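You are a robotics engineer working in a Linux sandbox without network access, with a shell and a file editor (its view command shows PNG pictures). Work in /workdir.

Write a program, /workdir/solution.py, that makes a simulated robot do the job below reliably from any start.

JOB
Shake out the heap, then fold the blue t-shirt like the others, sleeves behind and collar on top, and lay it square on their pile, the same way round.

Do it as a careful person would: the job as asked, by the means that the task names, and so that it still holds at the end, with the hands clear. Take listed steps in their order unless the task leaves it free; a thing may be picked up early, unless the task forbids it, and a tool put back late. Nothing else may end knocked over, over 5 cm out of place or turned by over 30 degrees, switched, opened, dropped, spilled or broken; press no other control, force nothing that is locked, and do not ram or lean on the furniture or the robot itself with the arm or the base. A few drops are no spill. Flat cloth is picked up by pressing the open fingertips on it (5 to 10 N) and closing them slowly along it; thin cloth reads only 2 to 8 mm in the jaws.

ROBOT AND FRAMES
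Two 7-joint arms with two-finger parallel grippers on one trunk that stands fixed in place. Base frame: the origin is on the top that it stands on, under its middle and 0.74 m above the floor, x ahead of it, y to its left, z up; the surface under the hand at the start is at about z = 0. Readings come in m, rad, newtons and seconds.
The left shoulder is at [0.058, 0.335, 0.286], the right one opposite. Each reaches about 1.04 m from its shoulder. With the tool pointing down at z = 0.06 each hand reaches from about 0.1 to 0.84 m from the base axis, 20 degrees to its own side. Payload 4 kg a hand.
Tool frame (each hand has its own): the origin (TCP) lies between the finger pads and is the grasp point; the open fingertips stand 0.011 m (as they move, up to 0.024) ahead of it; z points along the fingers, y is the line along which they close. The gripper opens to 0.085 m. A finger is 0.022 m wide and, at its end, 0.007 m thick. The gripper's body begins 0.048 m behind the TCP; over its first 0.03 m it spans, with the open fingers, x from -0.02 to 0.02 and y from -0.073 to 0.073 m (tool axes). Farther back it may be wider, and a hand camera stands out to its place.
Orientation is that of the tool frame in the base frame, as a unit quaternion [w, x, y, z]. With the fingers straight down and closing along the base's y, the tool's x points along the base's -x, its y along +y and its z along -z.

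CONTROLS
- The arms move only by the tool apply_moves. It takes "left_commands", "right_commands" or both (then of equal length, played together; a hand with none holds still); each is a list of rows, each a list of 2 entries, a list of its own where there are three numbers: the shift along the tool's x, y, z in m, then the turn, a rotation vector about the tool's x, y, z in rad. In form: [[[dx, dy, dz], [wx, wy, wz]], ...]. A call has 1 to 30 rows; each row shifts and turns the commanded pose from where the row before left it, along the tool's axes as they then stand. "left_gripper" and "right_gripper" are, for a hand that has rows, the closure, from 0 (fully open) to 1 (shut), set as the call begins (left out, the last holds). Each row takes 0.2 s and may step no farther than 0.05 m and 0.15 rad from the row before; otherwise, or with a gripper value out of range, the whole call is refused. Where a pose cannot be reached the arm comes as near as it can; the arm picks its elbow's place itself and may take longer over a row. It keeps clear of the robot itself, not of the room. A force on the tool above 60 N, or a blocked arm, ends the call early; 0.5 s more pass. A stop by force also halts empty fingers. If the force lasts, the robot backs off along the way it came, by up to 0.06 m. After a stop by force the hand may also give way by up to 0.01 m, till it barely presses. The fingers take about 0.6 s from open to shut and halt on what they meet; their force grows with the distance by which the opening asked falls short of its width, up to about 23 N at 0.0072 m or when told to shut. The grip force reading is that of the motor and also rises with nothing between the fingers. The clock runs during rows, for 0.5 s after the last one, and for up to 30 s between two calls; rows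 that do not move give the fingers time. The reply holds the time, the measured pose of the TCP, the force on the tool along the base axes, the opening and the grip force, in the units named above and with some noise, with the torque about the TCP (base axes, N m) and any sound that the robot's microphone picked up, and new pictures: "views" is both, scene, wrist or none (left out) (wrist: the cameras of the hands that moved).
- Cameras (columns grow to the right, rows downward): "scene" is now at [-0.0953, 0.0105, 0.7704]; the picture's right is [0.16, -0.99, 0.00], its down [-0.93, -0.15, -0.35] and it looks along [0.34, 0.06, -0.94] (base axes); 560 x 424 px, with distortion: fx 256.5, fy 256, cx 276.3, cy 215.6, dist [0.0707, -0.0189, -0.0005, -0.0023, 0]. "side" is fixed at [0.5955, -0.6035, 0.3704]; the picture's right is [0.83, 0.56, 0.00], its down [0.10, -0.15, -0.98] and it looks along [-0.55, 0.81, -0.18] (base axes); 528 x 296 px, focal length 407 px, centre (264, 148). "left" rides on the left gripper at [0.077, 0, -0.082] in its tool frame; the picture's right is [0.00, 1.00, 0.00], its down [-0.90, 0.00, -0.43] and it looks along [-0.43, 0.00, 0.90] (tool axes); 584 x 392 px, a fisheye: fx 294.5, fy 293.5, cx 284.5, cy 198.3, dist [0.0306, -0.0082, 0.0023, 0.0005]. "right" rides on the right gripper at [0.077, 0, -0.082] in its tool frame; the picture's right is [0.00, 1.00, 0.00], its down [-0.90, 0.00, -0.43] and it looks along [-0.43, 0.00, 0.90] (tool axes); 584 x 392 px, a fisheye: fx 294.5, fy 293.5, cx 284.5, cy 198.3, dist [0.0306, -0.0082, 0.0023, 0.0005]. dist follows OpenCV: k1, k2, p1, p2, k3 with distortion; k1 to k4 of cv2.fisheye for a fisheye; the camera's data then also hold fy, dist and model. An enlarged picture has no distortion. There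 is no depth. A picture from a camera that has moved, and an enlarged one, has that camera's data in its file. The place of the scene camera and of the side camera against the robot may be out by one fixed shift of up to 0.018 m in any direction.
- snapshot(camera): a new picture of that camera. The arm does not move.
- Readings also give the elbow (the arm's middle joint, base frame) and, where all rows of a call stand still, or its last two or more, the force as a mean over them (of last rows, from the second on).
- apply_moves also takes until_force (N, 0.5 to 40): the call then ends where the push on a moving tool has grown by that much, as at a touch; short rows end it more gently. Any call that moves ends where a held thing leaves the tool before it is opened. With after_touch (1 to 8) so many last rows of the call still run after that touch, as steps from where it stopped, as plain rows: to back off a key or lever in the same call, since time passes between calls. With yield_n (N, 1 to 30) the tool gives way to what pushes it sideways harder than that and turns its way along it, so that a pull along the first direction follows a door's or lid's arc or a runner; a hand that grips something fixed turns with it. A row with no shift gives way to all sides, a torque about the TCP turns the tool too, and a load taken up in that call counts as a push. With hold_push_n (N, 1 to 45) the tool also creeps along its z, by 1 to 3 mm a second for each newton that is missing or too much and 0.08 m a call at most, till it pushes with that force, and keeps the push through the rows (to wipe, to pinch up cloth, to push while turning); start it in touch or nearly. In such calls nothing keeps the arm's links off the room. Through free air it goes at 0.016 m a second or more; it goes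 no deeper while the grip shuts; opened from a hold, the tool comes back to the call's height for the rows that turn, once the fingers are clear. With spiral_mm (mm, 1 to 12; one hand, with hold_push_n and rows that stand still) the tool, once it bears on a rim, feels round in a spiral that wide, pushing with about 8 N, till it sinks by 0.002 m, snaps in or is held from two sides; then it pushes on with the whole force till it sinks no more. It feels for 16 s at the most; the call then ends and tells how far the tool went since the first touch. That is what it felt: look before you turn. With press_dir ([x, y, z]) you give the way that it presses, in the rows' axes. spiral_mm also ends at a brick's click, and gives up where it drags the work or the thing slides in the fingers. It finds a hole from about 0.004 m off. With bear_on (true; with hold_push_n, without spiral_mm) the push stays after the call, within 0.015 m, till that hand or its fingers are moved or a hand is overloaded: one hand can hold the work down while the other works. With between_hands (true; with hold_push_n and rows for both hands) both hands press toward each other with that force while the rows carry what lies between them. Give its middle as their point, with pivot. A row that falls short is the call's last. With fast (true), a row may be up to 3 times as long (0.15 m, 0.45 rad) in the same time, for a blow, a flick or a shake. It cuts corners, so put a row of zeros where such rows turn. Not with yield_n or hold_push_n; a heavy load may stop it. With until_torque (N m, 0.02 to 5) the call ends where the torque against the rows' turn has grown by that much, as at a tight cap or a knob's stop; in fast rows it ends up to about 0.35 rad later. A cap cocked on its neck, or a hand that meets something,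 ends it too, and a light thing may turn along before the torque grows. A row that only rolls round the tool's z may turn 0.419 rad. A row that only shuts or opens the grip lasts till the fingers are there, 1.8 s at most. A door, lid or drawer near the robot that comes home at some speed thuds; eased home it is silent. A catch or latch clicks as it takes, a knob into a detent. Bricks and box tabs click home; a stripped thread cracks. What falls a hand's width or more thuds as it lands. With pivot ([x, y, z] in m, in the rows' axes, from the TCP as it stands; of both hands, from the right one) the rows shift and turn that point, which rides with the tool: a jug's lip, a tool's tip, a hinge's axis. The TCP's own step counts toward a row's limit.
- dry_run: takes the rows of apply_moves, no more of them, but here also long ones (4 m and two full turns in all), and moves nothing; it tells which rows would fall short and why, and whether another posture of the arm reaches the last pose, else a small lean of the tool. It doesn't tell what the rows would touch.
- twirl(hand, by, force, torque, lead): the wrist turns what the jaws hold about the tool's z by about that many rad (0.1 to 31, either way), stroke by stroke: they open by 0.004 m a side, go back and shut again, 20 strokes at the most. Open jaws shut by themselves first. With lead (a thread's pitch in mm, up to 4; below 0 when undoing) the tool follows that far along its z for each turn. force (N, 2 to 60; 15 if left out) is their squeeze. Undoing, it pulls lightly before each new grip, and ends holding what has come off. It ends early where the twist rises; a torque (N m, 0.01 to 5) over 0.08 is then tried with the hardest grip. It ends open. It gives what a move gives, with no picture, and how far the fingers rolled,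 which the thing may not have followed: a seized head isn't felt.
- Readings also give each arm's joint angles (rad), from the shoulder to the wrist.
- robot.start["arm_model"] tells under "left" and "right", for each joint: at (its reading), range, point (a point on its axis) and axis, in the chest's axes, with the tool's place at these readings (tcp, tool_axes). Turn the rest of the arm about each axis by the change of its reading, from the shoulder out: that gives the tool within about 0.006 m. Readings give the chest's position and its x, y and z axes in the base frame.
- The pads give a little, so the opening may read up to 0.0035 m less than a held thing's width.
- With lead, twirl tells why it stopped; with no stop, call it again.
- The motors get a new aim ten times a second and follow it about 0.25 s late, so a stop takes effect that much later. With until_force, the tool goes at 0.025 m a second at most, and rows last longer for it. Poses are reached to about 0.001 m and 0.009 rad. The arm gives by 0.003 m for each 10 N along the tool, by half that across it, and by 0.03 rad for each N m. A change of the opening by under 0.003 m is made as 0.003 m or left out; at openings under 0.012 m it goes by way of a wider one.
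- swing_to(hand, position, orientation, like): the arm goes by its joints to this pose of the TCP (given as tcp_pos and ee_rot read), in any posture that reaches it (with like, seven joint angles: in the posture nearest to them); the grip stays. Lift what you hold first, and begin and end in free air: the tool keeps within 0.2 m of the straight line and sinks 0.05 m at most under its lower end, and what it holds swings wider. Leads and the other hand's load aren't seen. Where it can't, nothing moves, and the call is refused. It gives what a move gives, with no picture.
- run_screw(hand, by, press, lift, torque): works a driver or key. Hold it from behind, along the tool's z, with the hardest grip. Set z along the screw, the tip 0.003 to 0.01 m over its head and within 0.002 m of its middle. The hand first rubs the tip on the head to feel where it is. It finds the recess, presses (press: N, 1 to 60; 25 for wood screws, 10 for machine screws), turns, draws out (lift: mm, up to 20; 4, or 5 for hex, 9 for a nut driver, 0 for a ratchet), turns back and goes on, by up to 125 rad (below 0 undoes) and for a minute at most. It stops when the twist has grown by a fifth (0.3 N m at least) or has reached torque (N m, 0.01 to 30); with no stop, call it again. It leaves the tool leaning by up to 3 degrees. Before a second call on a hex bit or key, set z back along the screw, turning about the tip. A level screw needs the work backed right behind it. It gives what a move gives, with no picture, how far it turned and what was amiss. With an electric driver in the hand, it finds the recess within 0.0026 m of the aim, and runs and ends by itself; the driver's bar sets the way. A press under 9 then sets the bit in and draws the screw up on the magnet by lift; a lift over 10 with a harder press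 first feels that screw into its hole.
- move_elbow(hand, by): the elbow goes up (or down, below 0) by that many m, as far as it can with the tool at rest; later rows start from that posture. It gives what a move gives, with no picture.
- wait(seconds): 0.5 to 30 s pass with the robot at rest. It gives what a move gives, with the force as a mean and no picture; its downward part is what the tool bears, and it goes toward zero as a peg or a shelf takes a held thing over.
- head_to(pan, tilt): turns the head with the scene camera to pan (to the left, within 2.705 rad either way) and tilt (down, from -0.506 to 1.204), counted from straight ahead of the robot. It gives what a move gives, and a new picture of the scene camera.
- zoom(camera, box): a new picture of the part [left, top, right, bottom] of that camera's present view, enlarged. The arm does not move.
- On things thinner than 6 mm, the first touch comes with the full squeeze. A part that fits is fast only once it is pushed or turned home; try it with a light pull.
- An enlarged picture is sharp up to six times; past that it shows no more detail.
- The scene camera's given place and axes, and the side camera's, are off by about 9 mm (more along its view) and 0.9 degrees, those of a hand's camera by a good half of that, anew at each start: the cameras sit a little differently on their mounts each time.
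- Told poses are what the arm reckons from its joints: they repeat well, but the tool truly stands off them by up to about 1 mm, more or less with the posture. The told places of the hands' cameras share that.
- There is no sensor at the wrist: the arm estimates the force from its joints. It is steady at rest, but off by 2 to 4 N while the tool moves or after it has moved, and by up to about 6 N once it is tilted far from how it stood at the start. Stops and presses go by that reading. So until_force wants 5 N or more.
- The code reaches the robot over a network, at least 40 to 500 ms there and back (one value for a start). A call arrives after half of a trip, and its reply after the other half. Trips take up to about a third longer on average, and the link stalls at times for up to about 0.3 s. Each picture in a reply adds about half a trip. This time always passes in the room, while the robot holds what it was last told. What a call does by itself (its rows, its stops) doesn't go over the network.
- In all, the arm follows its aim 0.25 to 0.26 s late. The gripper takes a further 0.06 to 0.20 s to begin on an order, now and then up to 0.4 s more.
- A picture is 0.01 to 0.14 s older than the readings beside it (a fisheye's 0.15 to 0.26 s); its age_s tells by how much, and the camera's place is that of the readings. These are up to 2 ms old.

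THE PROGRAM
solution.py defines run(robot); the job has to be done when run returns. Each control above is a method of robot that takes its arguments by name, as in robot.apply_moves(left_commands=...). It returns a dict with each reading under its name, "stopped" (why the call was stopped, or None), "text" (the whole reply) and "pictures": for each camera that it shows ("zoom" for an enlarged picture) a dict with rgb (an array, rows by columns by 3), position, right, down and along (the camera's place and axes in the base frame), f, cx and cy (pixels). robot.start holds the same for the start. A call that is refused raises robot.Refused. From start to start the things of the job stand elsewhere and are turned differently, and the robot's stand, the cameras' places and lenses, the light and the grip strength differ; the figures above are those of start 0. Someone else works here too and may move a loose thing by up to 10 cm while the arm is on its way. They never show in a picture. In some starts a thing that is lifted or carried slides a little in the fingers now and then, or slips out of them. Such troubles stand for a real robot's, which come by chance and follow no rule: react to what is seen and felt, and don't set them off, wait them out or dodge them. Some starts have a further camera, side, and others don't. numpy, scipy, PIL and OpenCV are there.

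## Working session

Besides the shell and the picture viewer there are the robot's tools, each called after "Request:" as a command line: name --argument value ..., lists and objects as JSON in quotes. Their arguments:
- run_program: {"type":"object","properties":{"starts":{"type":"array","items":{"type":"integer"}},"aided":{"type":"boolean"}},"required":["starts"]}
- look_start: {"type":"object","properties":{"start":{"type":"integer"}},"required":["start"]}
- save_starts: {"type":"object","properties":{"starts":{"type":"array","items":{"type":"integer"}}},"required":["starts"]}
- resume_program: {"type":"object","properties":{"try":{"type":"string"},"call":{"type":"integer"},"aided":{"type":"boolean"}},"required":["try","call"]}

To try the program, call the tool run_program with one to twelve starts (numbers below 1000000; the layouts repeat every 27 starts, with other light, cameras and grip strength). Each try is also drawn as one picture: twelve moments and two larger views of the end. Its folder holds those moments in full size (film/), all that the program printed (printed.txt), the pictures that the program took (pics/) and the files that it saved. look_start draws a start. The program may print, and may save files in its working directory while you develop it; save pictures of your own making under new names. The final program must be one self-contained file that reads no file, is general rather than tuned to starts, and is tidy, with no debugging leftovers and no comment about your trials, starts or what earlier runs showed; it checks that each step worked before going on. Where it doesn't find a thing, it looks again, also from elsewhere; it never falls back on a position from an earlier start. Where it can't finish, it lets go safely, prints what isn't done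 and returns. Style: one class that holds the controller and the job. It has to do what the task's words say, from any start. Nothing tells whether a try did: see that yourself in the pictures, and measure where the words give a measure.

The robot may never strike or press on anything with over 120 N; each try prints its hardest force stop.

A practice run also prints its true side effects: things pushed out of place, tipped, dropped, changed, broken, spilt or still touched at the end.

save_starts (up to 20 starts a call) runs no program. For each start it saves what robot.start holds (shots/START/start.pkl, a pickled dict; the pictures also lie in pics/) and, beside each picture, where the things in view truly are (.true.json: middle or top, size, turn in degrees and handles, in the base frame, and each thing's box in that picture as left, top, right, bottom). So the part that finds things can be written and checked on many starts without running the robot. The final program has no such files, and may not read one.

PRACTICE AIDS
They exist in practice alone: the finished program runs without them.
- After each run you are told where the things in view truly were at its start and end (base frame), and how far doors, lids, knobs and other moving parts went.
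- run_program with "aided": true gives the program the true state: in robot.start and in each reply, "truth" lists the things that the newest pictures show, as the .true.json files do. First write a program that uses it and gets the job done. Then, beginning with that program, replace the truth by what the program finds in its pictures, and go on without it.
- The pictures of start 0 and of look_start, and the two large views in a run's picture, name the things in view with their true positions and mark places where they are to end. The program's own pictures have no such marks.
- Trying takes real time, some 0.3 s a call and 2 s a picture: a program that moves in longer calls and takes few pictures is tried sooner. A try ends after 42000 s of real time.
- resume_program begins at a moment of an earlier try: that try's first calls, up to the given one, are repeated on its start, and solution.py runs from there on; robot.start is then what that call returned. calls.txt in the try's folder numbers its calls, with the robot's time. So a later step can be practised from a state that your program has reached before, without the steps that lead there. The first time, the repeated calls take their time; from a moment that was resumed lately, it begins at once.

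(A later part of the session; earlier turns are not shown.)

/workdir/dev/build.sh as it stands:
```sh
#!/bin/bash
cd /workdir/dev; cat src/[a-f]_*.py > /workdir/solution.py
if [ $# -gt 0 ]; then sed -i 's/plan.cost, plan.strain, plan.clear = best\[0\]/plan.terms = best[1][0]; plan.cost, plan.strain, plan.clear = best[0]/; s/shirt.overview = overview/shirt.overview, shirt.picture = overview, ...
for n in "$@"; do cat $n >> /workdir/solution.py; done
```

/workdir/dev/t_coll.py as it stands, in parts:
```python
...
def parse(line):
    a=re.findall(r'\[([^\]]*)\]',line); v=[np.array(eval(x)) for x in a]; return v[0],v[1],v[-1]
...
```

```bash
cd /workdir/dev; for s in 21 1 15 19; do echo == $s; grep -n -E "MISS|STEP|PLAN.*pat|DENSE pat" /tmp/mock$s.txt | tail -12 | cut -c1-220; done; grep -h "DENSE pat" /tmp/mock[0-9].txt /tmp/mock[12][0-9].txt | awk '{printf "%s ", $3}'; echo; sed -n '/STEP pat/,/STEP slide/p' /tmp/mock21.txt | cut -c1-200 | head -50
```

```text
== 21
193:  STEP tuck
236:  STEP tuck
282:  STEP stack
344:  MISS 0.000 drift 0.48 {'left': [0.5, -0.1, 1.0, 2.2, 0.4, 0.8, 2.1], 'right': [-1.3, 0.6, -1.3, 1.8, 0.7, 1.5, 1.3]}
351:  STEP pat
352:  PLAN cost 44 strain 8.2 handicap 0 pat of 4 1.2s clear {'llean': '4@7', 'lyaw': '6@13', 'llim': '8@13', 'smooth': 22}
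353:  DENSE pat 0.299 3 21
376:  MISS 0.001 drift 0.54 {'left': [2.9, 0.5, -0.8, 2.5, 0.3, 0.3, 1.4]}
379:  MISS 0.000 drift 0.49 {'left': [2.9, 0.2, -1.0, 2.5, 0.0, 0.5, 1.2]}
384:  MISS 0.000 drift 2.96 {'left': [0.4, 0.3, 1.0, 1.9, 0.0, 1.2, 0.0]}
392:  STEP slide_basin
418:  STEP check_basin
== 1
14:  STEP slide_basin
58:  STEP shake_by_ends
122:  STEP shake_by_hem
193:  STEP tuck
236:  STEP tuck
282:  STEP stack
344:  MISS 0.000 drift 0.35 {'left': [0.4, 0.0, 0.9, 2.1, 0.2, 0.9, 2.4], 'right': [-1.4, 0.8, -1.6, 1.8, 0.8, 1.7, 1.2]}
351:  STEP pat
352:  PLAN cost 27 strain 1.1 handicap 0 pat of 4 1.3s clear {'llean': '5@13', 'smooth': 19}
353:  DENSE pat 0.306 3 21
387:  STEP slide_basin
413:  STEP check_basin
== 15
14:  STEP slide_basin
58:  STEP shake_by_ends
122:  STEP shake_by_hem
193:  STEP tuck
236:  STEP tuck
282:  STEP stack
344:  MISS 0.000 drift 0.40 {'left': [0.5, -0.0, 0.9, 2.1, 0.3, 0.9, 2.2], 'right': [-1.4, 0.9, -1.7, 1.8, 0.9, 1.8, 1.0]}
351:  STEP pat
352:  PLAN cost 28 strain 1.7 handicap 0 pat of 4 1.7s clear {'llean': '6@13', 'smooth': 19}
353:  DENSE pat 0.296 19 21
387:  STEP slide_basin
413:  STEP check_basin
== 19
14:  STEP slide_basin
60:  STEP shake_by_ends
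127:  STEP shake_by_hem
198:  STEP tuck
241:  STEP tuck
287:  STEP stack
346:  MISS 0.000 drift 0.58 {'left': [0.1, 0.0, 0.8, 2.0, 0.0, 1.0, -0.1], 'right': [-0.3, 0.2, 0.3, 1.9, 0.0, 1.1, -1.2]}
353:  STEP pat
354:  PLAN cost 17 strain 0.3 handicap 0 pat of 5 1.1s clear {'smooth': 13}
355:  DENSE pat 0.286 3 21
389:  STEP slide_basin
417:  STEP check_basin
0.305 0.306 0.308 0.016 0.305 0.01 0.151 0.007 0.297 0.017 0.306 0.296 0.305 0.202 0.295 0.296 0.244 0.24 0.243 0.286 0.308 0.299 0.295 0.307 0.001 0.295 0.199 
  STEP pat
  PLAN cost 44 strain 8.2 handicap 0 pat of 4 1.2s clear {'llean': '4@7', 'lyaw': '6@13', 'llim': '8@13', 'smooth': 22}
  DENSE pat 0.299 3 21
130 swing_to[] swing<set_out<pat clock 229.0 real 0/18 
     l tip [0.33, 0.5399, 0.23] yaw/lean [3.74, 0.09, -0.17] F [0, 0, 7] gap 0.03 0 [0.4, 0.2, 1.0, 1.9, 0.0, 1.1, -0.0]
131 apply_moves[15] follow<follow<set_out clock 232.8 real 0/18 
     l tip [0.3884, 0.0206, 0.3] yaw/lean [2.45, -0.16, 0.11] F [0, 0, 7] gap 0.04 0 [1.1, 0.2, 0.4, 1.6, -0.1, 1.2, -0.0]
132 apply_moves[19] follow<follow<pat clock 237.4 real 0/18 
     l tip [-0.1266, 0.258, 0.3] yaw/lean [0.33, 0.04, -0.04] F [0, 0, 7] gap 0.04 0 [1.9, -0.3, -0.5, 2.0, -0.2, 1.4, 0.4]
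133 apply_moves[19] follow<follow<pat clock 242.0 real 0/18 
     l tip [-0.1101, 0.4332, 0.11] yaw/lean [4.27, -0.05, -0.1] F [0, 0, 7] gap 0.04 0 [2.6, 0.2, -1.0, 2.5, 0.0, 0.6, 1.6]
134 apply_moves[3] follow<follow<pat clock 243.4 real 0/18 
     l tip [-0.1102, 0.4331, 0.0531] yaw/lean [4.18, -0.2, -0.33] F [0, 0, 7] gap 0.04 0 [2.5, 0.6, -0.8, 2.5, 0.2, 0.4, 1.8]
135 apply_moves[4] follow<follow<pat clock 245.0 real 0/18 
     l tip [-0.1101, 0.4332, 0.1099] yaw/lean [4.27, -0.05, -0.09] F [0, 0, 7] gap 0.04 0 [2.6, 0.2, -0.9, 2.5, 0.0, 0.6, 1.6]
136 apply_moves[2] follow<follow<pat clock 246.2 real 0/18 
     l tip [-0.0959, 0.4651, 0.1101] yaw/lean [4.26, -0.05, -0.11] F [0, 0, 7] gap 0.04 0 [2.8, 0.2, -1.0, 2.5, 0.0, 0.6, 1.4]
137 apply_moves[4] follow<follow<pat clock 247.8 real 0/18 
     l tip [-0.096, 0.4651, 0.053] yaw/lean [4.12, -0.22, -0.32] F [0, 0, 7] gap 0.04 0 [2.6, 0.6, -0.9, 2.5, 0.2, 0.4, 1.7]
138 apply_moves[4] follow<follow<pat clock 249.4 real 0/18 
     l tip [-0.0959, 0.4651, 0.11] yaw/lean [4.26, -0.05, -0.09] F [0, 0, 7] gap 0.04 0 [2.8, 0.2, -0.9, 2.5, 0.0, 0.6, 1.4]
139 apply_moves[2] follow<follow<pat clock 250.6 real 0/18 
     l tip [-0.0817, 0.4971, 0.11] yaw/lean [4.27, -0.06, -0.12] F [0, 0, 7] gap 0.04 0 [3.0, 0.2, -1.0, 2.5, 0.0, 0.5, 1.2]
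140 apply_moves[3] follow<follow<pat clock 252.0 real 0/18 
     l tip [-0.0828, 0.4976, 0.0535] yaw/lean [4.09, -0.18, -0.23] F [0, 0, 7] gap 0.04 0 [2.8, 0.6, -1.1, 2.5, 0.8, 0.4, 0.8]
  MISS 0.001 drift 0.54 {'left': [2.9, 0.5, -0.8, 2.5, 0.3, 0.3, 1.4]}
141 apply_moves[3] follow<follow<pat clock 253.4 real 0/18 
     l tip [-0.0817, 0.4971, 0.11] yaw/lean [4.28, -0.06, -0.12] F [0, 0, 7] gap 0.04 0 [2.7, 0.4, -1.4, 2.5, 0.5, 0.6, 0.7]
  MISS 0.000 drift 0.49 {'left': [2.9, 0.2, -1.0, 2.5, 0.0, 0.5, 1.2]}
142 apply_moves[27] follow<follow<withdraw clock 259.6 real 0/18 
     l tip [0.0422, 0.1583, 0.3] yaw/lean [1.41, -0.05, -0.05] F [0, 0, 7] gap 0.04 0 [0.4, 0.7, -2.3, 2.0, 0.5, 1.7, -1.1]
143 apply_moves[26] follow<follow<withdraw clock 265.6 real 0/18 
     l tip [0.33, 0.54, 0.23] yaw/lean [3.69, 0.21, -0.21] F [0, 0, 7] gap 0.04 0 [-1.2, 1.1, -1.9, 1.8, 1.0, 2.0, -1.3]
  MISS 0.000 drift 2.96 {'left': [0.4, 0.3, 1.0, 1.9, 0.0, 1.2, 0.0]}
144 snapshot[] picture<turn_head<look clock None real 0/18 
145 zoom[] enlarged<look<look clock None real 0/19 
  LOOK 7 share 0.26 emblem None {'name': 'blue t-shirt', 'centre': [0.242, 0.037, 0.033], 'corners': [[0.273, -0.067, 0.03], [0.304, 0.104, 0.004], [0.213, 0.156, 0.004], [0.157, -0.028, 0.008]], 'top
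146 head_to[] turn_head<restore_basin<work clock 265.6 real 0/19 
147 snapshot[] picture<turn_head<restore_basin clock None real 0/19 
  PLAN cost 7 strain 0.1 handicap 0 basin_plan of 8 0.4s clear {'smooth': 7}
  DENSE basin_plan 0.47 7 10
  STEP slide_basin
```

```bash
cd /workdir/runs; for d in 025_start*; do s=${d#*start}; echo "== $s layout $((s%27))"; sed -n '/STEP pat/,/STEP slide/p' $d/log.txt | grep -E "PLAN|MISS|STOP|SETB" | cut -c1-180; done; sed -n '/STEP pat/,/STEP slide/p' 025_start318/log.txt | grep -v -E "^     (T|\|)" | cut -c1-200 | head -50
```

```text
== 298 layout 1
  PLAN cost 24 strain 1.2 handicap 0 pat of 4 1.8s clear {'llean': '5@13', 'smooth': 17}
  PLAN cost 8 strain 0.1 handicap 0 basin_plan of 7 1.1s clear {'smooth': 8}
== 303 layout 6
  PLAN cost 14 strain 0.2 handicap 0 pat of 5 2.3s clear {'smooth': 11}
  PLAN cost 5 strain 0.1 handicap 0 basin_plan of 7 0.4s clear {'smooth': 5}
== 305 layout 8
  PLAN cost 26 strain 1.2 handicap 0 pat of 4 1.0s clear {'llean': '5@13', 'smooth': 18}
  PLAN cost 7 strain 0.1 handicap 0 basin_plan of 6 0.3s clear {'smooth': 6}
== 307 layout 10
  PLAN cost 24 strain 1.0 handicap 0 pat of 4 1.6s clear {'llean': '4@13', 'smooth': 17}
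  PLAN cost 7 strain 0.0 handicap 0 basin_plan of 6 0.4s clear {'smooth': 6}
== 309 layout 12
  PLAN cost 30 strain 3.1 handicap 0 pat of 4 1.6s clear {'llean': '7@13', 'smooth': 18}
  PLAN cost 8 strain 0.1 handicap 0 basin_plan of 11 0.8s clear {'smooth': 7}
== 310 layout 13
  PLAN cost 14 strain 0.3 handicap 0 pat of 5 2.2s clear {'smooth': 12}
  PLAN cost 5 strain 0.1 handicap 0 basin_plan of 5 0.5s clear {'smooth': 4}
== 311 layout 14
  PLAN cost 23 strain 2.4 handicap 0 pat of 5 3.3s clear {'rlean': '9@12', 'smooth': 9}
  PLAN cost 7 strain 0.1 handicap 0 basin_plan of 6 0.4s clear {'smooth': 7}
== 312 layout 15
  PLAN cost 25 strain 1.7 handicap 0 pat of 4 1.4s clear {'llean': '5@13', 'smooth': 17}
  PLAN cost 7 strain 0.1 handicap 0 basin_plan of 7 0.7s clear {'smooth': 6}
== 313 layout 16
  PLAN cost 14 strain 0.4 handicap 0 pat of 4 1.0s clear {'smooth': 9}
  PLAN cost 6 strain 0.0 handicap 0 basin_plan of 5 0.3s clear {'smooth': 5}
== 318 layout 21
  PLAN cost 34 strain 4.1 handicap 0 pat of 4 1.8s clear {'rlean': '17@12', 'smooth': 10}
  MISS 0.006 drift 0.18 {'right': [-1.4, 1.1, -1.9, 1.8, 1.0, 1.9, -1.2]}
  PLAN cost 9 strain 0.1 handicap 0 basin_plan of 7 0.6s clear {'smooth': 8}
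== 320 layout 23
  PLAN cost 27 strain 2.1 handicap 0 pat of 4 1.4s clear {'llean': '5@13', 'smooth': 18}
  PLAN cost 11 strain 0.1 handicap 0 basin_plan of 7 0.8s clear {'smooth': 10}
== 323 layout 26
  PLAN cost 14 strain 0.3 handicap 0 pat of 4 1.3s clear {'smooth': 11}
  PLAN cost 5 strain 0.1 handicap 0 basin_plan of 7 0.6s clear {'smooth': 5}
  STEP pat
  PLAN cost 34 strain 4.1 handicap 0 pat of 4 1.8s clear {'rlean': '17@12', 'smooth': 10}
  DENSE pat 0.021 18 21
167 swing_to[] swing<set_out<pat clock 383.0 real 30/5829 
     r tip [0.3298, -0.5393, 0.2296] yaw/lean [2.55, 0.13, 0.06] F [1.5, 0.6, 0.6] gap 0.0299 0.0 [-1.4, 1.0, -1.9, 1.8, 0.9, 1.8, -1.1]
168 apply_moves[12] follow<follow<set_out clock 386.7 real 11/5840 
     r tip [0.3904, 0.0035, 0.2987] yaw/lean [3.87, -0.04, -0.1] F [0.0, 1.8, -0.2] gap 0.04 0.1 [0.0, 0.8, -1.7, 1.4, 0.9, 1.6, -0.8]
169 apply_moves[22] follow<follow<pat clock 392.5 real 18/5858 
     r tip [-0.1276, 0.385, 0.1102] yaw/lean [4.33, -0.09, -0.23] F [0.7, 0.5, -0.3] gap 0.04 0.1 [1.6, 1.2, -1.2, 0.7, 1.3, 1.4, -1.1]
  NOTE pre top 80 mid 56 neck [100, -5, 43]
170 apply_moves[3] follow<follow<pat clock 393.7 real 22/5880 
     r tip [-0.1287, 0.3833, 0.0516] yaw/lean [4.33, -0.09, -0.23] F [0.5, 0.8, 2.4] gap 0.04 0.0 [1.6, 1.3, -1.1, 0.8, 1.3, 1.4, -1.1]
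171 apply_moves[3] follow<follow<pat clock 394.9 real 41/5921 
     r tip [-0.1296, 0.3846, 0.11] yaw/lean [4.32, -0.1, -0.23] F [0.8, 0.3, 1.0] gap 0.04 0.0 [1.6, 1.2, -1.1, 0.7, 1.3, 1.4, -1.1]
  NOTE p0 top 80 mid 56 neck [100, -6, 43]
172 apply_moves[6] follow<follow<pat clock 396.7 real 29/5950 
     r tip [-0.1004, 0.4447, 0.0545] yaw/lean [4.36, -0.14, -0.38] F [-0.5, 0.2, 2.3] gap 0.0405 0.2 [1.6, 1.3, -1.1, 0.7, 1.4, 1.2, -1.1]
173 apply_moves[3] follow<follow<pat clock 397.9 real 50/6001 
     r tip [-0.1026, 0.4438, 0.1088] yaw/lean [4.35, -0.15, -0.4] F [1.6, 0.9, -1.0] gap 0.04 0.1 [1.6, 1.3, -1.1, 0.7, 1.4, 1.3, -1.1]
  NOTE p1 top 79 mid 55 neck [100, -6, 43]
174 apply_moves[6] follow<follow<pat clock 399.7 real 32/6032 
     r tip [-0.0762, 0.5042, 0.0555] yaw/lean [4.41, -0.16, -0.51] F [0.4, 0.6, 3.1] gap 0.0405 0.3 [1.6, 1.4, -1.0, 0.7, 1.5, 1.1, -1.1]
175 apply_moves[3] follow<follow<pat clock 400.9 real 42/6075 
     r tip [-0.0765, 0.5025, 0.1076] yaw/lean [4.41, -0.16, -0.51] F [-0.3, 1.4, 0.4] gap 0.04 0.1 [1.6, 1.3, -1.0, 0.6, 1.4, 1.2, -1.0]
  NOTE p2 top 74 mid 54 neck [103, -7, 43]
176 apply_moves[18] follow<follow<withdraw clock 405.9 real 16/6091 
     r tip [0.1678, 0.1387, 0.299] yaw/lean [4.51, 0.01, -0.02] F [1.2, 0.0, 1.9] gap 0.04 0.0 [0.7, 0.8, -1.6, 1.3, 0.9, 1.7, -0.7]
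177 apply_moves[18] follow<follow<withdraw clock 410.1 real 12/6103 
     r tip [0.3259, -0.5407, 0.2256] yaw/lean [2.55, 0.13, 0.06] F [-0.2, 3.6, 1.8] gap 0.04 0.1 [-1.5, 0.9, -1.8, 1.8, 0.9, 1.7, -1.0]
  MISS 0.006 drift 0.18 {'right': [-1.4, 1.1, -1.9, 1.8, 1.0, 1.9, -1.2]}
178 snapshot[] picture<turn_head<look clock None real 1/6104 
179 zoom[] enlarged<look<look clock None real 2/6106 
  LOOK 7 share 0.29 emblem [-0.10667498  0.42766549] {'name': 'blue t-shirt', 'centre': [-0.098, 0.453, 0.054], 'corners': [[-0.061, 0.327, 0.049], [0.031, 0.512, 0.056], [-0.142, 0.584, 0.06], [-0.21
  ONPILE 7
  NOTE end2 top 74 mid 54 neck [103, -7, 43]
180 zoom[] fold_and_stack<work<trial clock None real 2/6109 
181 head_to[] turn_head<restore_basin<work clock 413.4 real 8/6117 
182 snapshot[] picture<turn_head<restore_basin clock None real 2/6118 
  PLAN cost 9 strain 0.1 handicap 0 basin_plan of 7 0.6s clear {'smooth': 8}
  DENSE basin_plan 0.469 7 10
  STEP slide_basin
```

```bash
cd /workdir/dev; rm -rf src_v12; cp -r src src_v12; ./build.sh; cp ../solution.py final_v12.py; python3 -c "import ast;ast.parse(open('/workdir/solution.py').read())"; tail -5 ../solution.py; grep -c Dev ../solution.py; diff final_v11.py final_v12.py | head -90
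```

```text
                    self.park()


def run(robot):
    ShirtFolder(robot).work()
0
4,5c4,5
< sides are tucked under, and the strip is hung in half and trailed onto the pile. The shirt is looked at after every step,
< and what is seen decides the next one.
---
> sides are tucked under, and the strip is hung in half, trailed onto the pile and patted flat. The shirt is looked at after
> every step, and what is seen decides the next one.
36,37c36,37
< PARK_HEIGHT, HANG_HEIGHT, FETCH_HEIGHT = 0.23, 0.47, 0.38
< PASSAGE = ((0.17, 0.14), (0, 0.165))
---
> PARK_HEIGHT, HANG_HEIGHT, FETCH_HEIGHT, REACHING_HEIGHT = 0.23, 0.47, 0.38, 0.3
> PASSAGE = ((0.17, 0.14), (0, 0.165), (-0.17, 0.29))
80a81,83
> # Patting: the places on the pile's middle line, the fingertips' heights over the pile at each, and the jaws' opening.
> PAT_PLACES, PAT_HEIGHTS, PAT_GAP = ((-0.025, 0), (0.01, 0), (0.045, 0)), (0.07, 0.013, 0.07), 0.04
> 
1065c1068
<             stops.insert(3, (-0.17, 0.29, (self.pile.angle + 0.9) / 2))
---
>             stops.insert(3, (*PASSAGE[2], (self.pile.angle + 0.9) / 2))
1115a1119,1142
>     def reach(self, hand, place, height):
>         """One hand's waypoints from the middle of the table to a place, past the mast if the place lies behind it."""
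>         stops = np.array([self.middle, *(stop for stop in PASSAGE if stop[0] > place[0] - 0.06), place])
>         return [waypoint(stop, height, yaw, ROAM) for stop, yaw in zip(stops, np.unwrap(self.azimuth(hand, stops)) + np.pi)]
> 
>     def pat(self):
>         """Pats the shirt on the pile flat, from its fold toward its collar."""
>         places, choices = placed(self.pile, PAT_PLACES), []
>         for hand in HANDS:
>             way = self.reach(hand, places[0], REACHING_HEIGHT)
>             yaw = way[-1][3] + wrap(2 * (self.pile.angle - way[-1][3])) / 2
>             pats = [waypoint(place, PILE_HEIGHT + height, yaw, PINCH) for place in places for height in PAT_HEIGHTS]
>             choices.append({hand: [*way, *pats, *way[::-1]]})
>         plan, first, last = self.easiest(self.drafts(choices), [self.basin, self.pile]), len(way) + 1, len(way) + len(pats)
>         self.set_out(plan, gap=PAT_GAP)
>         try:
>             self.follow(plan, 1, first)
>             for index in range(first, last):
>                 self.follow(plan, index, index + 1, step=0.025)
>         except Setback:
>             self.retrace(plan, 0, first)
>             raise
>         self.withdraw(plan, last)
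> 
1120d1146
<         stops = np.array([self.middle] + [stop for stop in (*PASSAGE, (-0.17, 0.29)) if stop[0] > grip[0] - 0.06] + [grip])
1122,1126c1148,1151
<             yaws = np.unwrap(self.azimuth(hand, stops)) + np.pi
<             way = [waypoint(stop, FETCH_HEIGHT, yaw, ROAM) for stop, yaw in zip(stops, yaws)]
<             down = self.approach(grip, yaws[-1], HEAP_GAP, PILE_HEIGHT * (box_distance(self.pile, grip) < 0.02))
<             choices.append({hand: [*way, *down, down[0], *way[::-1], waypoint(self.middle, 0.1, yaws[0], LOOSE), way[0]]})
<         plan, at = self.easiest(self.drafts(choices, flip=np.pi / 2), [self.basin]), len(stops) + 1
---
>             way = self.reach(hand, grip, FETCH_HEIGHT)
>             down = self.approach(grip, way[-1][3], HEAP_GAP, PILE_HEIGHT * (box_distance(self.pile, grip) < 0.02))
>             choices.append({hand: [*way, *down, down[0], *way[::-1], waypoint(self.middle, 0.1, way[0][3], LOOSE), way[0]]})
>         plan, at = self.easiest(self.drafts(choices, flip=np.pi / 2), [self.basin]), len(way) + 1
1348c1373,1376
<                     return
---
>                     self.attempt(self.pat)
>                     shirt = self.look_behind()
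>                     if self.lies_on_pile(shirt):
>                         return
```

Request:
run_program --starts '[325,326,332,334,336,337,339,344,345,346,349,350]' --aided false

```text
start 325: the program ran to its end; ended at 485 s after 188 calls; force stops 0; side effects: none; picture: runs/026_start325/film.png
truly, at the start (base frame, m): blue t-shirt middle [0.224, 0.033, 0.033], its own corners (two of the hem, then the upper outer ends) [[0.275, -0.02, 0.002], [0.226, 0.021, 0.002], [0.263, 0.131, 0.001], [0.209, -0.063, 0.001]], the middle of its top edge [0.173, 0.109, 0.002], 20% lying open; washing basin middle [0.584, -0.014, 0.043], turned -43.0 degrees
truly, at the end (base frame, m): blue t-shirt middle [-0.143, 0.459, 0.055], its own corners (two of the hem, then the upper outer ends) [[-0.117, 0.543, 0.065], [-0.054, 0.507, 0.049], [-0.112, 0.476, 0.046], [-0.128, 0.494, 0.046]], the middle of its top edge [-0.068, 0.533, 0.047], 27% lying open

start 326: the program ran to its end; ended at 513 s after 212 calls; force stops 0; side effects: none; picture: runs/026_start326/film.png
truly, at the start (base frame, m): blue t-shirt middle [0.172, 0.108, 0.033], its own corners (two of the hem, then the upper outer ends) [[0.121, 0.162, 0.002], [0.17, 0.12, 0.002], [0.133, 0.01, 0.001], [0.187, 0.204, 0.001]], the middle of its top edge [0.223, 0.033, 0.002], 20% lying open; washing basin middle [0.518, 0.023, 0.043], turned -52.0 degrees
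truly, at the end (base frame, m): blue t-shirt middle [-0.117, 0.442, 0.054], its own corners (two of the hem, then the upper outer ends) [[-0.08, 0.529, 0.059], [-0.017, 0.466, 0.056], [-0.088, 0.471, 0.061], [-0.108, 0.462, 0.046]], the middle of its top edge [-0.028, 0.508, 0.043], 28% lying open

start 332: the program ran to its end; ended at 433 s after 187 calls; force stops 0; side effects: none; picture: runs/026_start332/film.png
truly, at the start (base frame, m): blue t-shirt middle [0.224, 0.033, 0.033], its own corners (two of the hem, then the upper outer ends) [[0.275, -0.02, 0.002], [0.226, 0.021, 0.002], [0.263, 0.131, 0.001], [0.209, -0.063, 0.001]], the middle of its top edge [0.173, 0.109, 0.002], 20% lying open; washing basin middle [0.572, -0.043, 0.043], turned -55.0 degrees
truly, at the end (base frame, m): blue t-shirt middle [-0.143, 0.458, 0.054], its own corners (two of the hem, then the upper outer ends) [[-0.122, 0.556, 0.052], [-0.043, 0.514, 0.049], [-0.108, 0.484, 0.046], [-0.129, 0.491, 0.047]], the middle of its top edge [-0.079, 0.551, 0.044], 28% lying open

start 334: the program ran to its end; ended at 426 s after 189 calls; force stops 0; side effects: none; picture: runs/026_start334/film.png
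truly, at the start (base frame, m): blue t-shirt middle [0.224, 0.033, 0.033], its own corners (two of the hem, then the upper outer ends) [[0.275, -0.02, 0.002], [0.226, 0.021, 0.002], [0.263, 0.131, 0.001], [0.209, -0.063, 0.001]], the middle of its top edge [0.173, 0.109, 0.002], 20% lying open; washing basin middle [0.571, -0.05, 0.043], turned -32.0 degrees
truly, at the end (base frame, m): blue t-shirt middle [-0.135, 0.441, 0.054], its own corners (two of the hem, then the upper outer ends) [[-0.108, 0.558, 0.052], [-0.044, 0.483, 0.05], [-0.076, 0.47, 0.047], [-0.123, 0.481, 0.046]], the middle of its top edge [-0.057, 0.524, 0.049], 27% lying open

start 336: the program ran to its end; ended at 1020 s after 372 calls; force stops 0; side effects: none; picture: runs/026_start336/film.png
truly, at the start (base frame, m): blue t-shirt middle [0.242, 0.037, 0.033], its own corners (two of the hem, then the upper outer ends) [[0.192, 0.091, 0.002], [0.241, 0.049, 0.002], [0.203, -0.06, 0.001], [0.258, 0.133, 0.001]], the middle of its top edge [0.294, -0.038, 0.002], 20% lying open; washing basin middle [0.57, -0.011, 0.043], turned -52.0 degrees
truly, at the end (base frame, m): blue t-shirt middle [-0.101, 0.44, 0.055], its own corners (two of the hem, then the upper outer ends) [[-0.051, 0.528, 0.048], [0.011, 0.472, 0.056], [-0.096, 0.473, 0.061], [-0.062, 0.471, 0.047]], the middle of its top edge [-0.013, 0.51, 0.043], 27% lying open

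start 337: the program ran to its end; ended at 495 s after 190 calls; force stops 0; side effects: none; picture: runs/026_start337/film.png
truly, at the start (base frame, m): blue t-shirt middle [0.172, -0.104, 0.033], its own corners (two of the hem, then the upper outer ends) [[0.121, -0.051, 0.002], [0.17, -0.092, 0.002], [0.133, -0.202, 0.001], [0.187, -0.008, 0.001]], the middle of its top edge [0.223, -0.179, 0.002], 20% lying open; washing basin middle [0.501, -0.187, 0.043], turned -58.0 degrees
truly, at the end (base frame, m): blue t-shirt middle [-0.259, 0.241, 0.056], its own corners (two of the hem, then the upper outer ends) [[-0.194, 0.33, 0.052], [-0.162, 0.233, 0.05], [-0.199, 0.224, 0.056], [-0.226, 0.281, 0.048]], the middle of its top edge [-0.156, 0.288, 0.043], 28% lying open

start 339: the program ran to its end; ended at 1257 s after 531 calls; force stops 0; side effects: none; picture: runs/026_start339/film.png
truly, at the start (base frame, m): blue t-shirt middle [0.172, 0.037, 0.033], its own corners (two of the hem, then the upper outer ends) [[0.121, 0.091, 0.002], [0.17, 0.049, 0.002], [0.133, -0.06, 0.001], [0.187, 0.133, 0.001]], the middle of its top edge [0.223, -0.038, 0.002], 20% lying open; washing basin middle [0.503, -0.011, 0.043], turned -38.0 degrees
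truly, at the end (base frame, m): blue t-shirt middle [-0.132, 0.423, 0.055], its own corners (two of the hem, then the upper outer ends) [[-0.104, 0.517, 0.047], [-0.055, 0.469, 0.049], [-0.118, 0.443, 0.05], [-0.122, 0.47, 0.049]], the middle of its top edge [-0.054, 0.505, 0.043], 28% lying open

start 344: the program ran to its end; ended at 473 s after 188 calls; force stops 0; side effects: none; picture: runs/026_start344/film.png
truly, at the start (base frame, m): blue t-shirt middle [0.154, 0.104, 0.033], its own corners (two of the hem, then the upper outer ends) [[0.204, 0.051, 0.002], [0.155, 0.092, 0.002], [0.193, 0.202, 0.001], [0.138, 0.008, 0.001]], the middle of its top edge [0.102, 0.179, 0.002], 20% lying open; washing basin middle [0.51, 0.021, 0.043], turned -39.0 degrees
truly, at the end (base frame, m): blue t-shirt middle [-0.168, 0.393, 0.054], its own corners (two of the hem, then the upper outer ends) [[-0.153, 0.49, 0.061], [-0.103, 0.457, 0.049], [-0.119, 0.424, 0.05], [-0.151, 0.427, 0.046]], the middle of its top edge [-0.103, 0.481, 0.043], 28% lying open

start 345: the program ran to its end; ended at 452 s after 189 calls; force stops 0; side effects: none; picture: runs/026_start345/film.png
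truly, at the start (base frame, m): blue t-shirt middle [0.242, 0.037, 0.033], its own corners (two of the hem, then the upper outer ends) [[0.192, 0.091, 0.002], [0.241, 0.049, 0.002], [0.203, -0.06, 0.001], [0.258, 0.133, 0.001]], the middle of its top edge [0.294, -0.038, 0.002], 20% lying open; washing basin middle [0.57, -0.024, 0.043], turned -48.0 degrees
truly, at the end (base frame, m): blue t-shirt middle [-0.104, 0.449, 0.054], its own corners (two of the hem, then the upper outer ends) [[-0.103, 0.557, 0.047], [-0.022, 0.514, 0.054], [-0.087, 0.485, 0.047], [-0.1, 0.497, 0.047]], the middle of its top edge [-0.047, 0.549, 0.043], 29% lying open

start 346: the program ran to its end; ended at 451 s after 189 calls; force stops 0; side effects: none; picture: runs/026_start346/film.png
truly, at the start (base frame, m): blue t-shirt middle [0.172, 0.037, 0.033], its own corners (two of the hem, then the upper outer ends) [[0.121, 0.091, 0.002], [0.17, 0.049, 0.002], [0.133, -0.06, 0.001], [0.187, 0.133, 0.001]], the middle of its top edge [0.223, -0.038, 0.002], 20% lying open; washing basin middle [0.507, -0.006, 0.043], turned -41.0 degrees
truly, at the end (base frame, m): blue t-shirt middle [-0.208, 0.315, 0.056], its own corners (two of the hem, then the upper outer ends) [[-0.158, 0.414, 0.06], [-0.142, 0.346, 0.049], [-0.152, 0.312, 0.052], [-0.199, 0.35, 0.049]], the middle of its top edge [-0.112, 0.378, 0.044], 27% lying open

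start 349: the program ran to its end; ended at 427 s after 190 calls; force stops 0; side effects: none; picture: runs/026_start349/film.png
truly, at the start (base frame, m): blue t-shirt middle [0.172, 0.037, 0.033], its own corners (two of the hem, then the upper outer ends) [[0.121, 0.091, 0.002], [0.17, 0.049, 0.002], [0.133, -0.06, 0.001], [0.187, 0.133, 0.001]], the middle of its top edge [0.223, -0.038, 0.002], 20% lying open; washing basin middle [0.515, -0.023, 0.043], turned -41.0 degrees
truly, at the end (base frame, m): blue t-shirt middle [-0.189, 0.408, 0.054], its own corners (two of the hem, then the upper outer ends) [[-0.211, 0.511, 0.049], [-0.137, 0.475, 0.056], [-0.156, 0.444, 0.047], [-0.203, 0.459, 0.052]], the middle of its top edge [-0.153, 0.516, 0.043], 29% lying open

start 350: the program ran to its end; ended at 469 s after 190 calls; force stops 0; side effects: none; picture: runs/026_start350/film.png
truly, at the start (base frame, m): blue t-shirt middle [0.189, -0.143, 0.033], its own corners (two of the hem, then the upper outer ends) [[0.24, -0.197, 0.002], [0.191, -0.155, 0.002], [0.228, -0.046, 0.001], [0.174, -0.239, 0.001]], the middle of its top edge [0.138, -0.068, 0.002], 20% lying open; washing basin middle [0.542, -0.204, 0.043], turned -44.0 degrees
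truly, at the end (base frame, m): blue t-shirt middle [-0.182, 0.138, 0.055], its own corners (two of the hem, then the upper outer ends) [[-0.174, 0.244, 0.048], [-0.117, 0.205, 0.055], [-0.126, 0.172, 0.061], [-0.179, 0.177, 0.047]], the middle of its top edge [-0.131, 0.238, 0.043], 27% lying open
```

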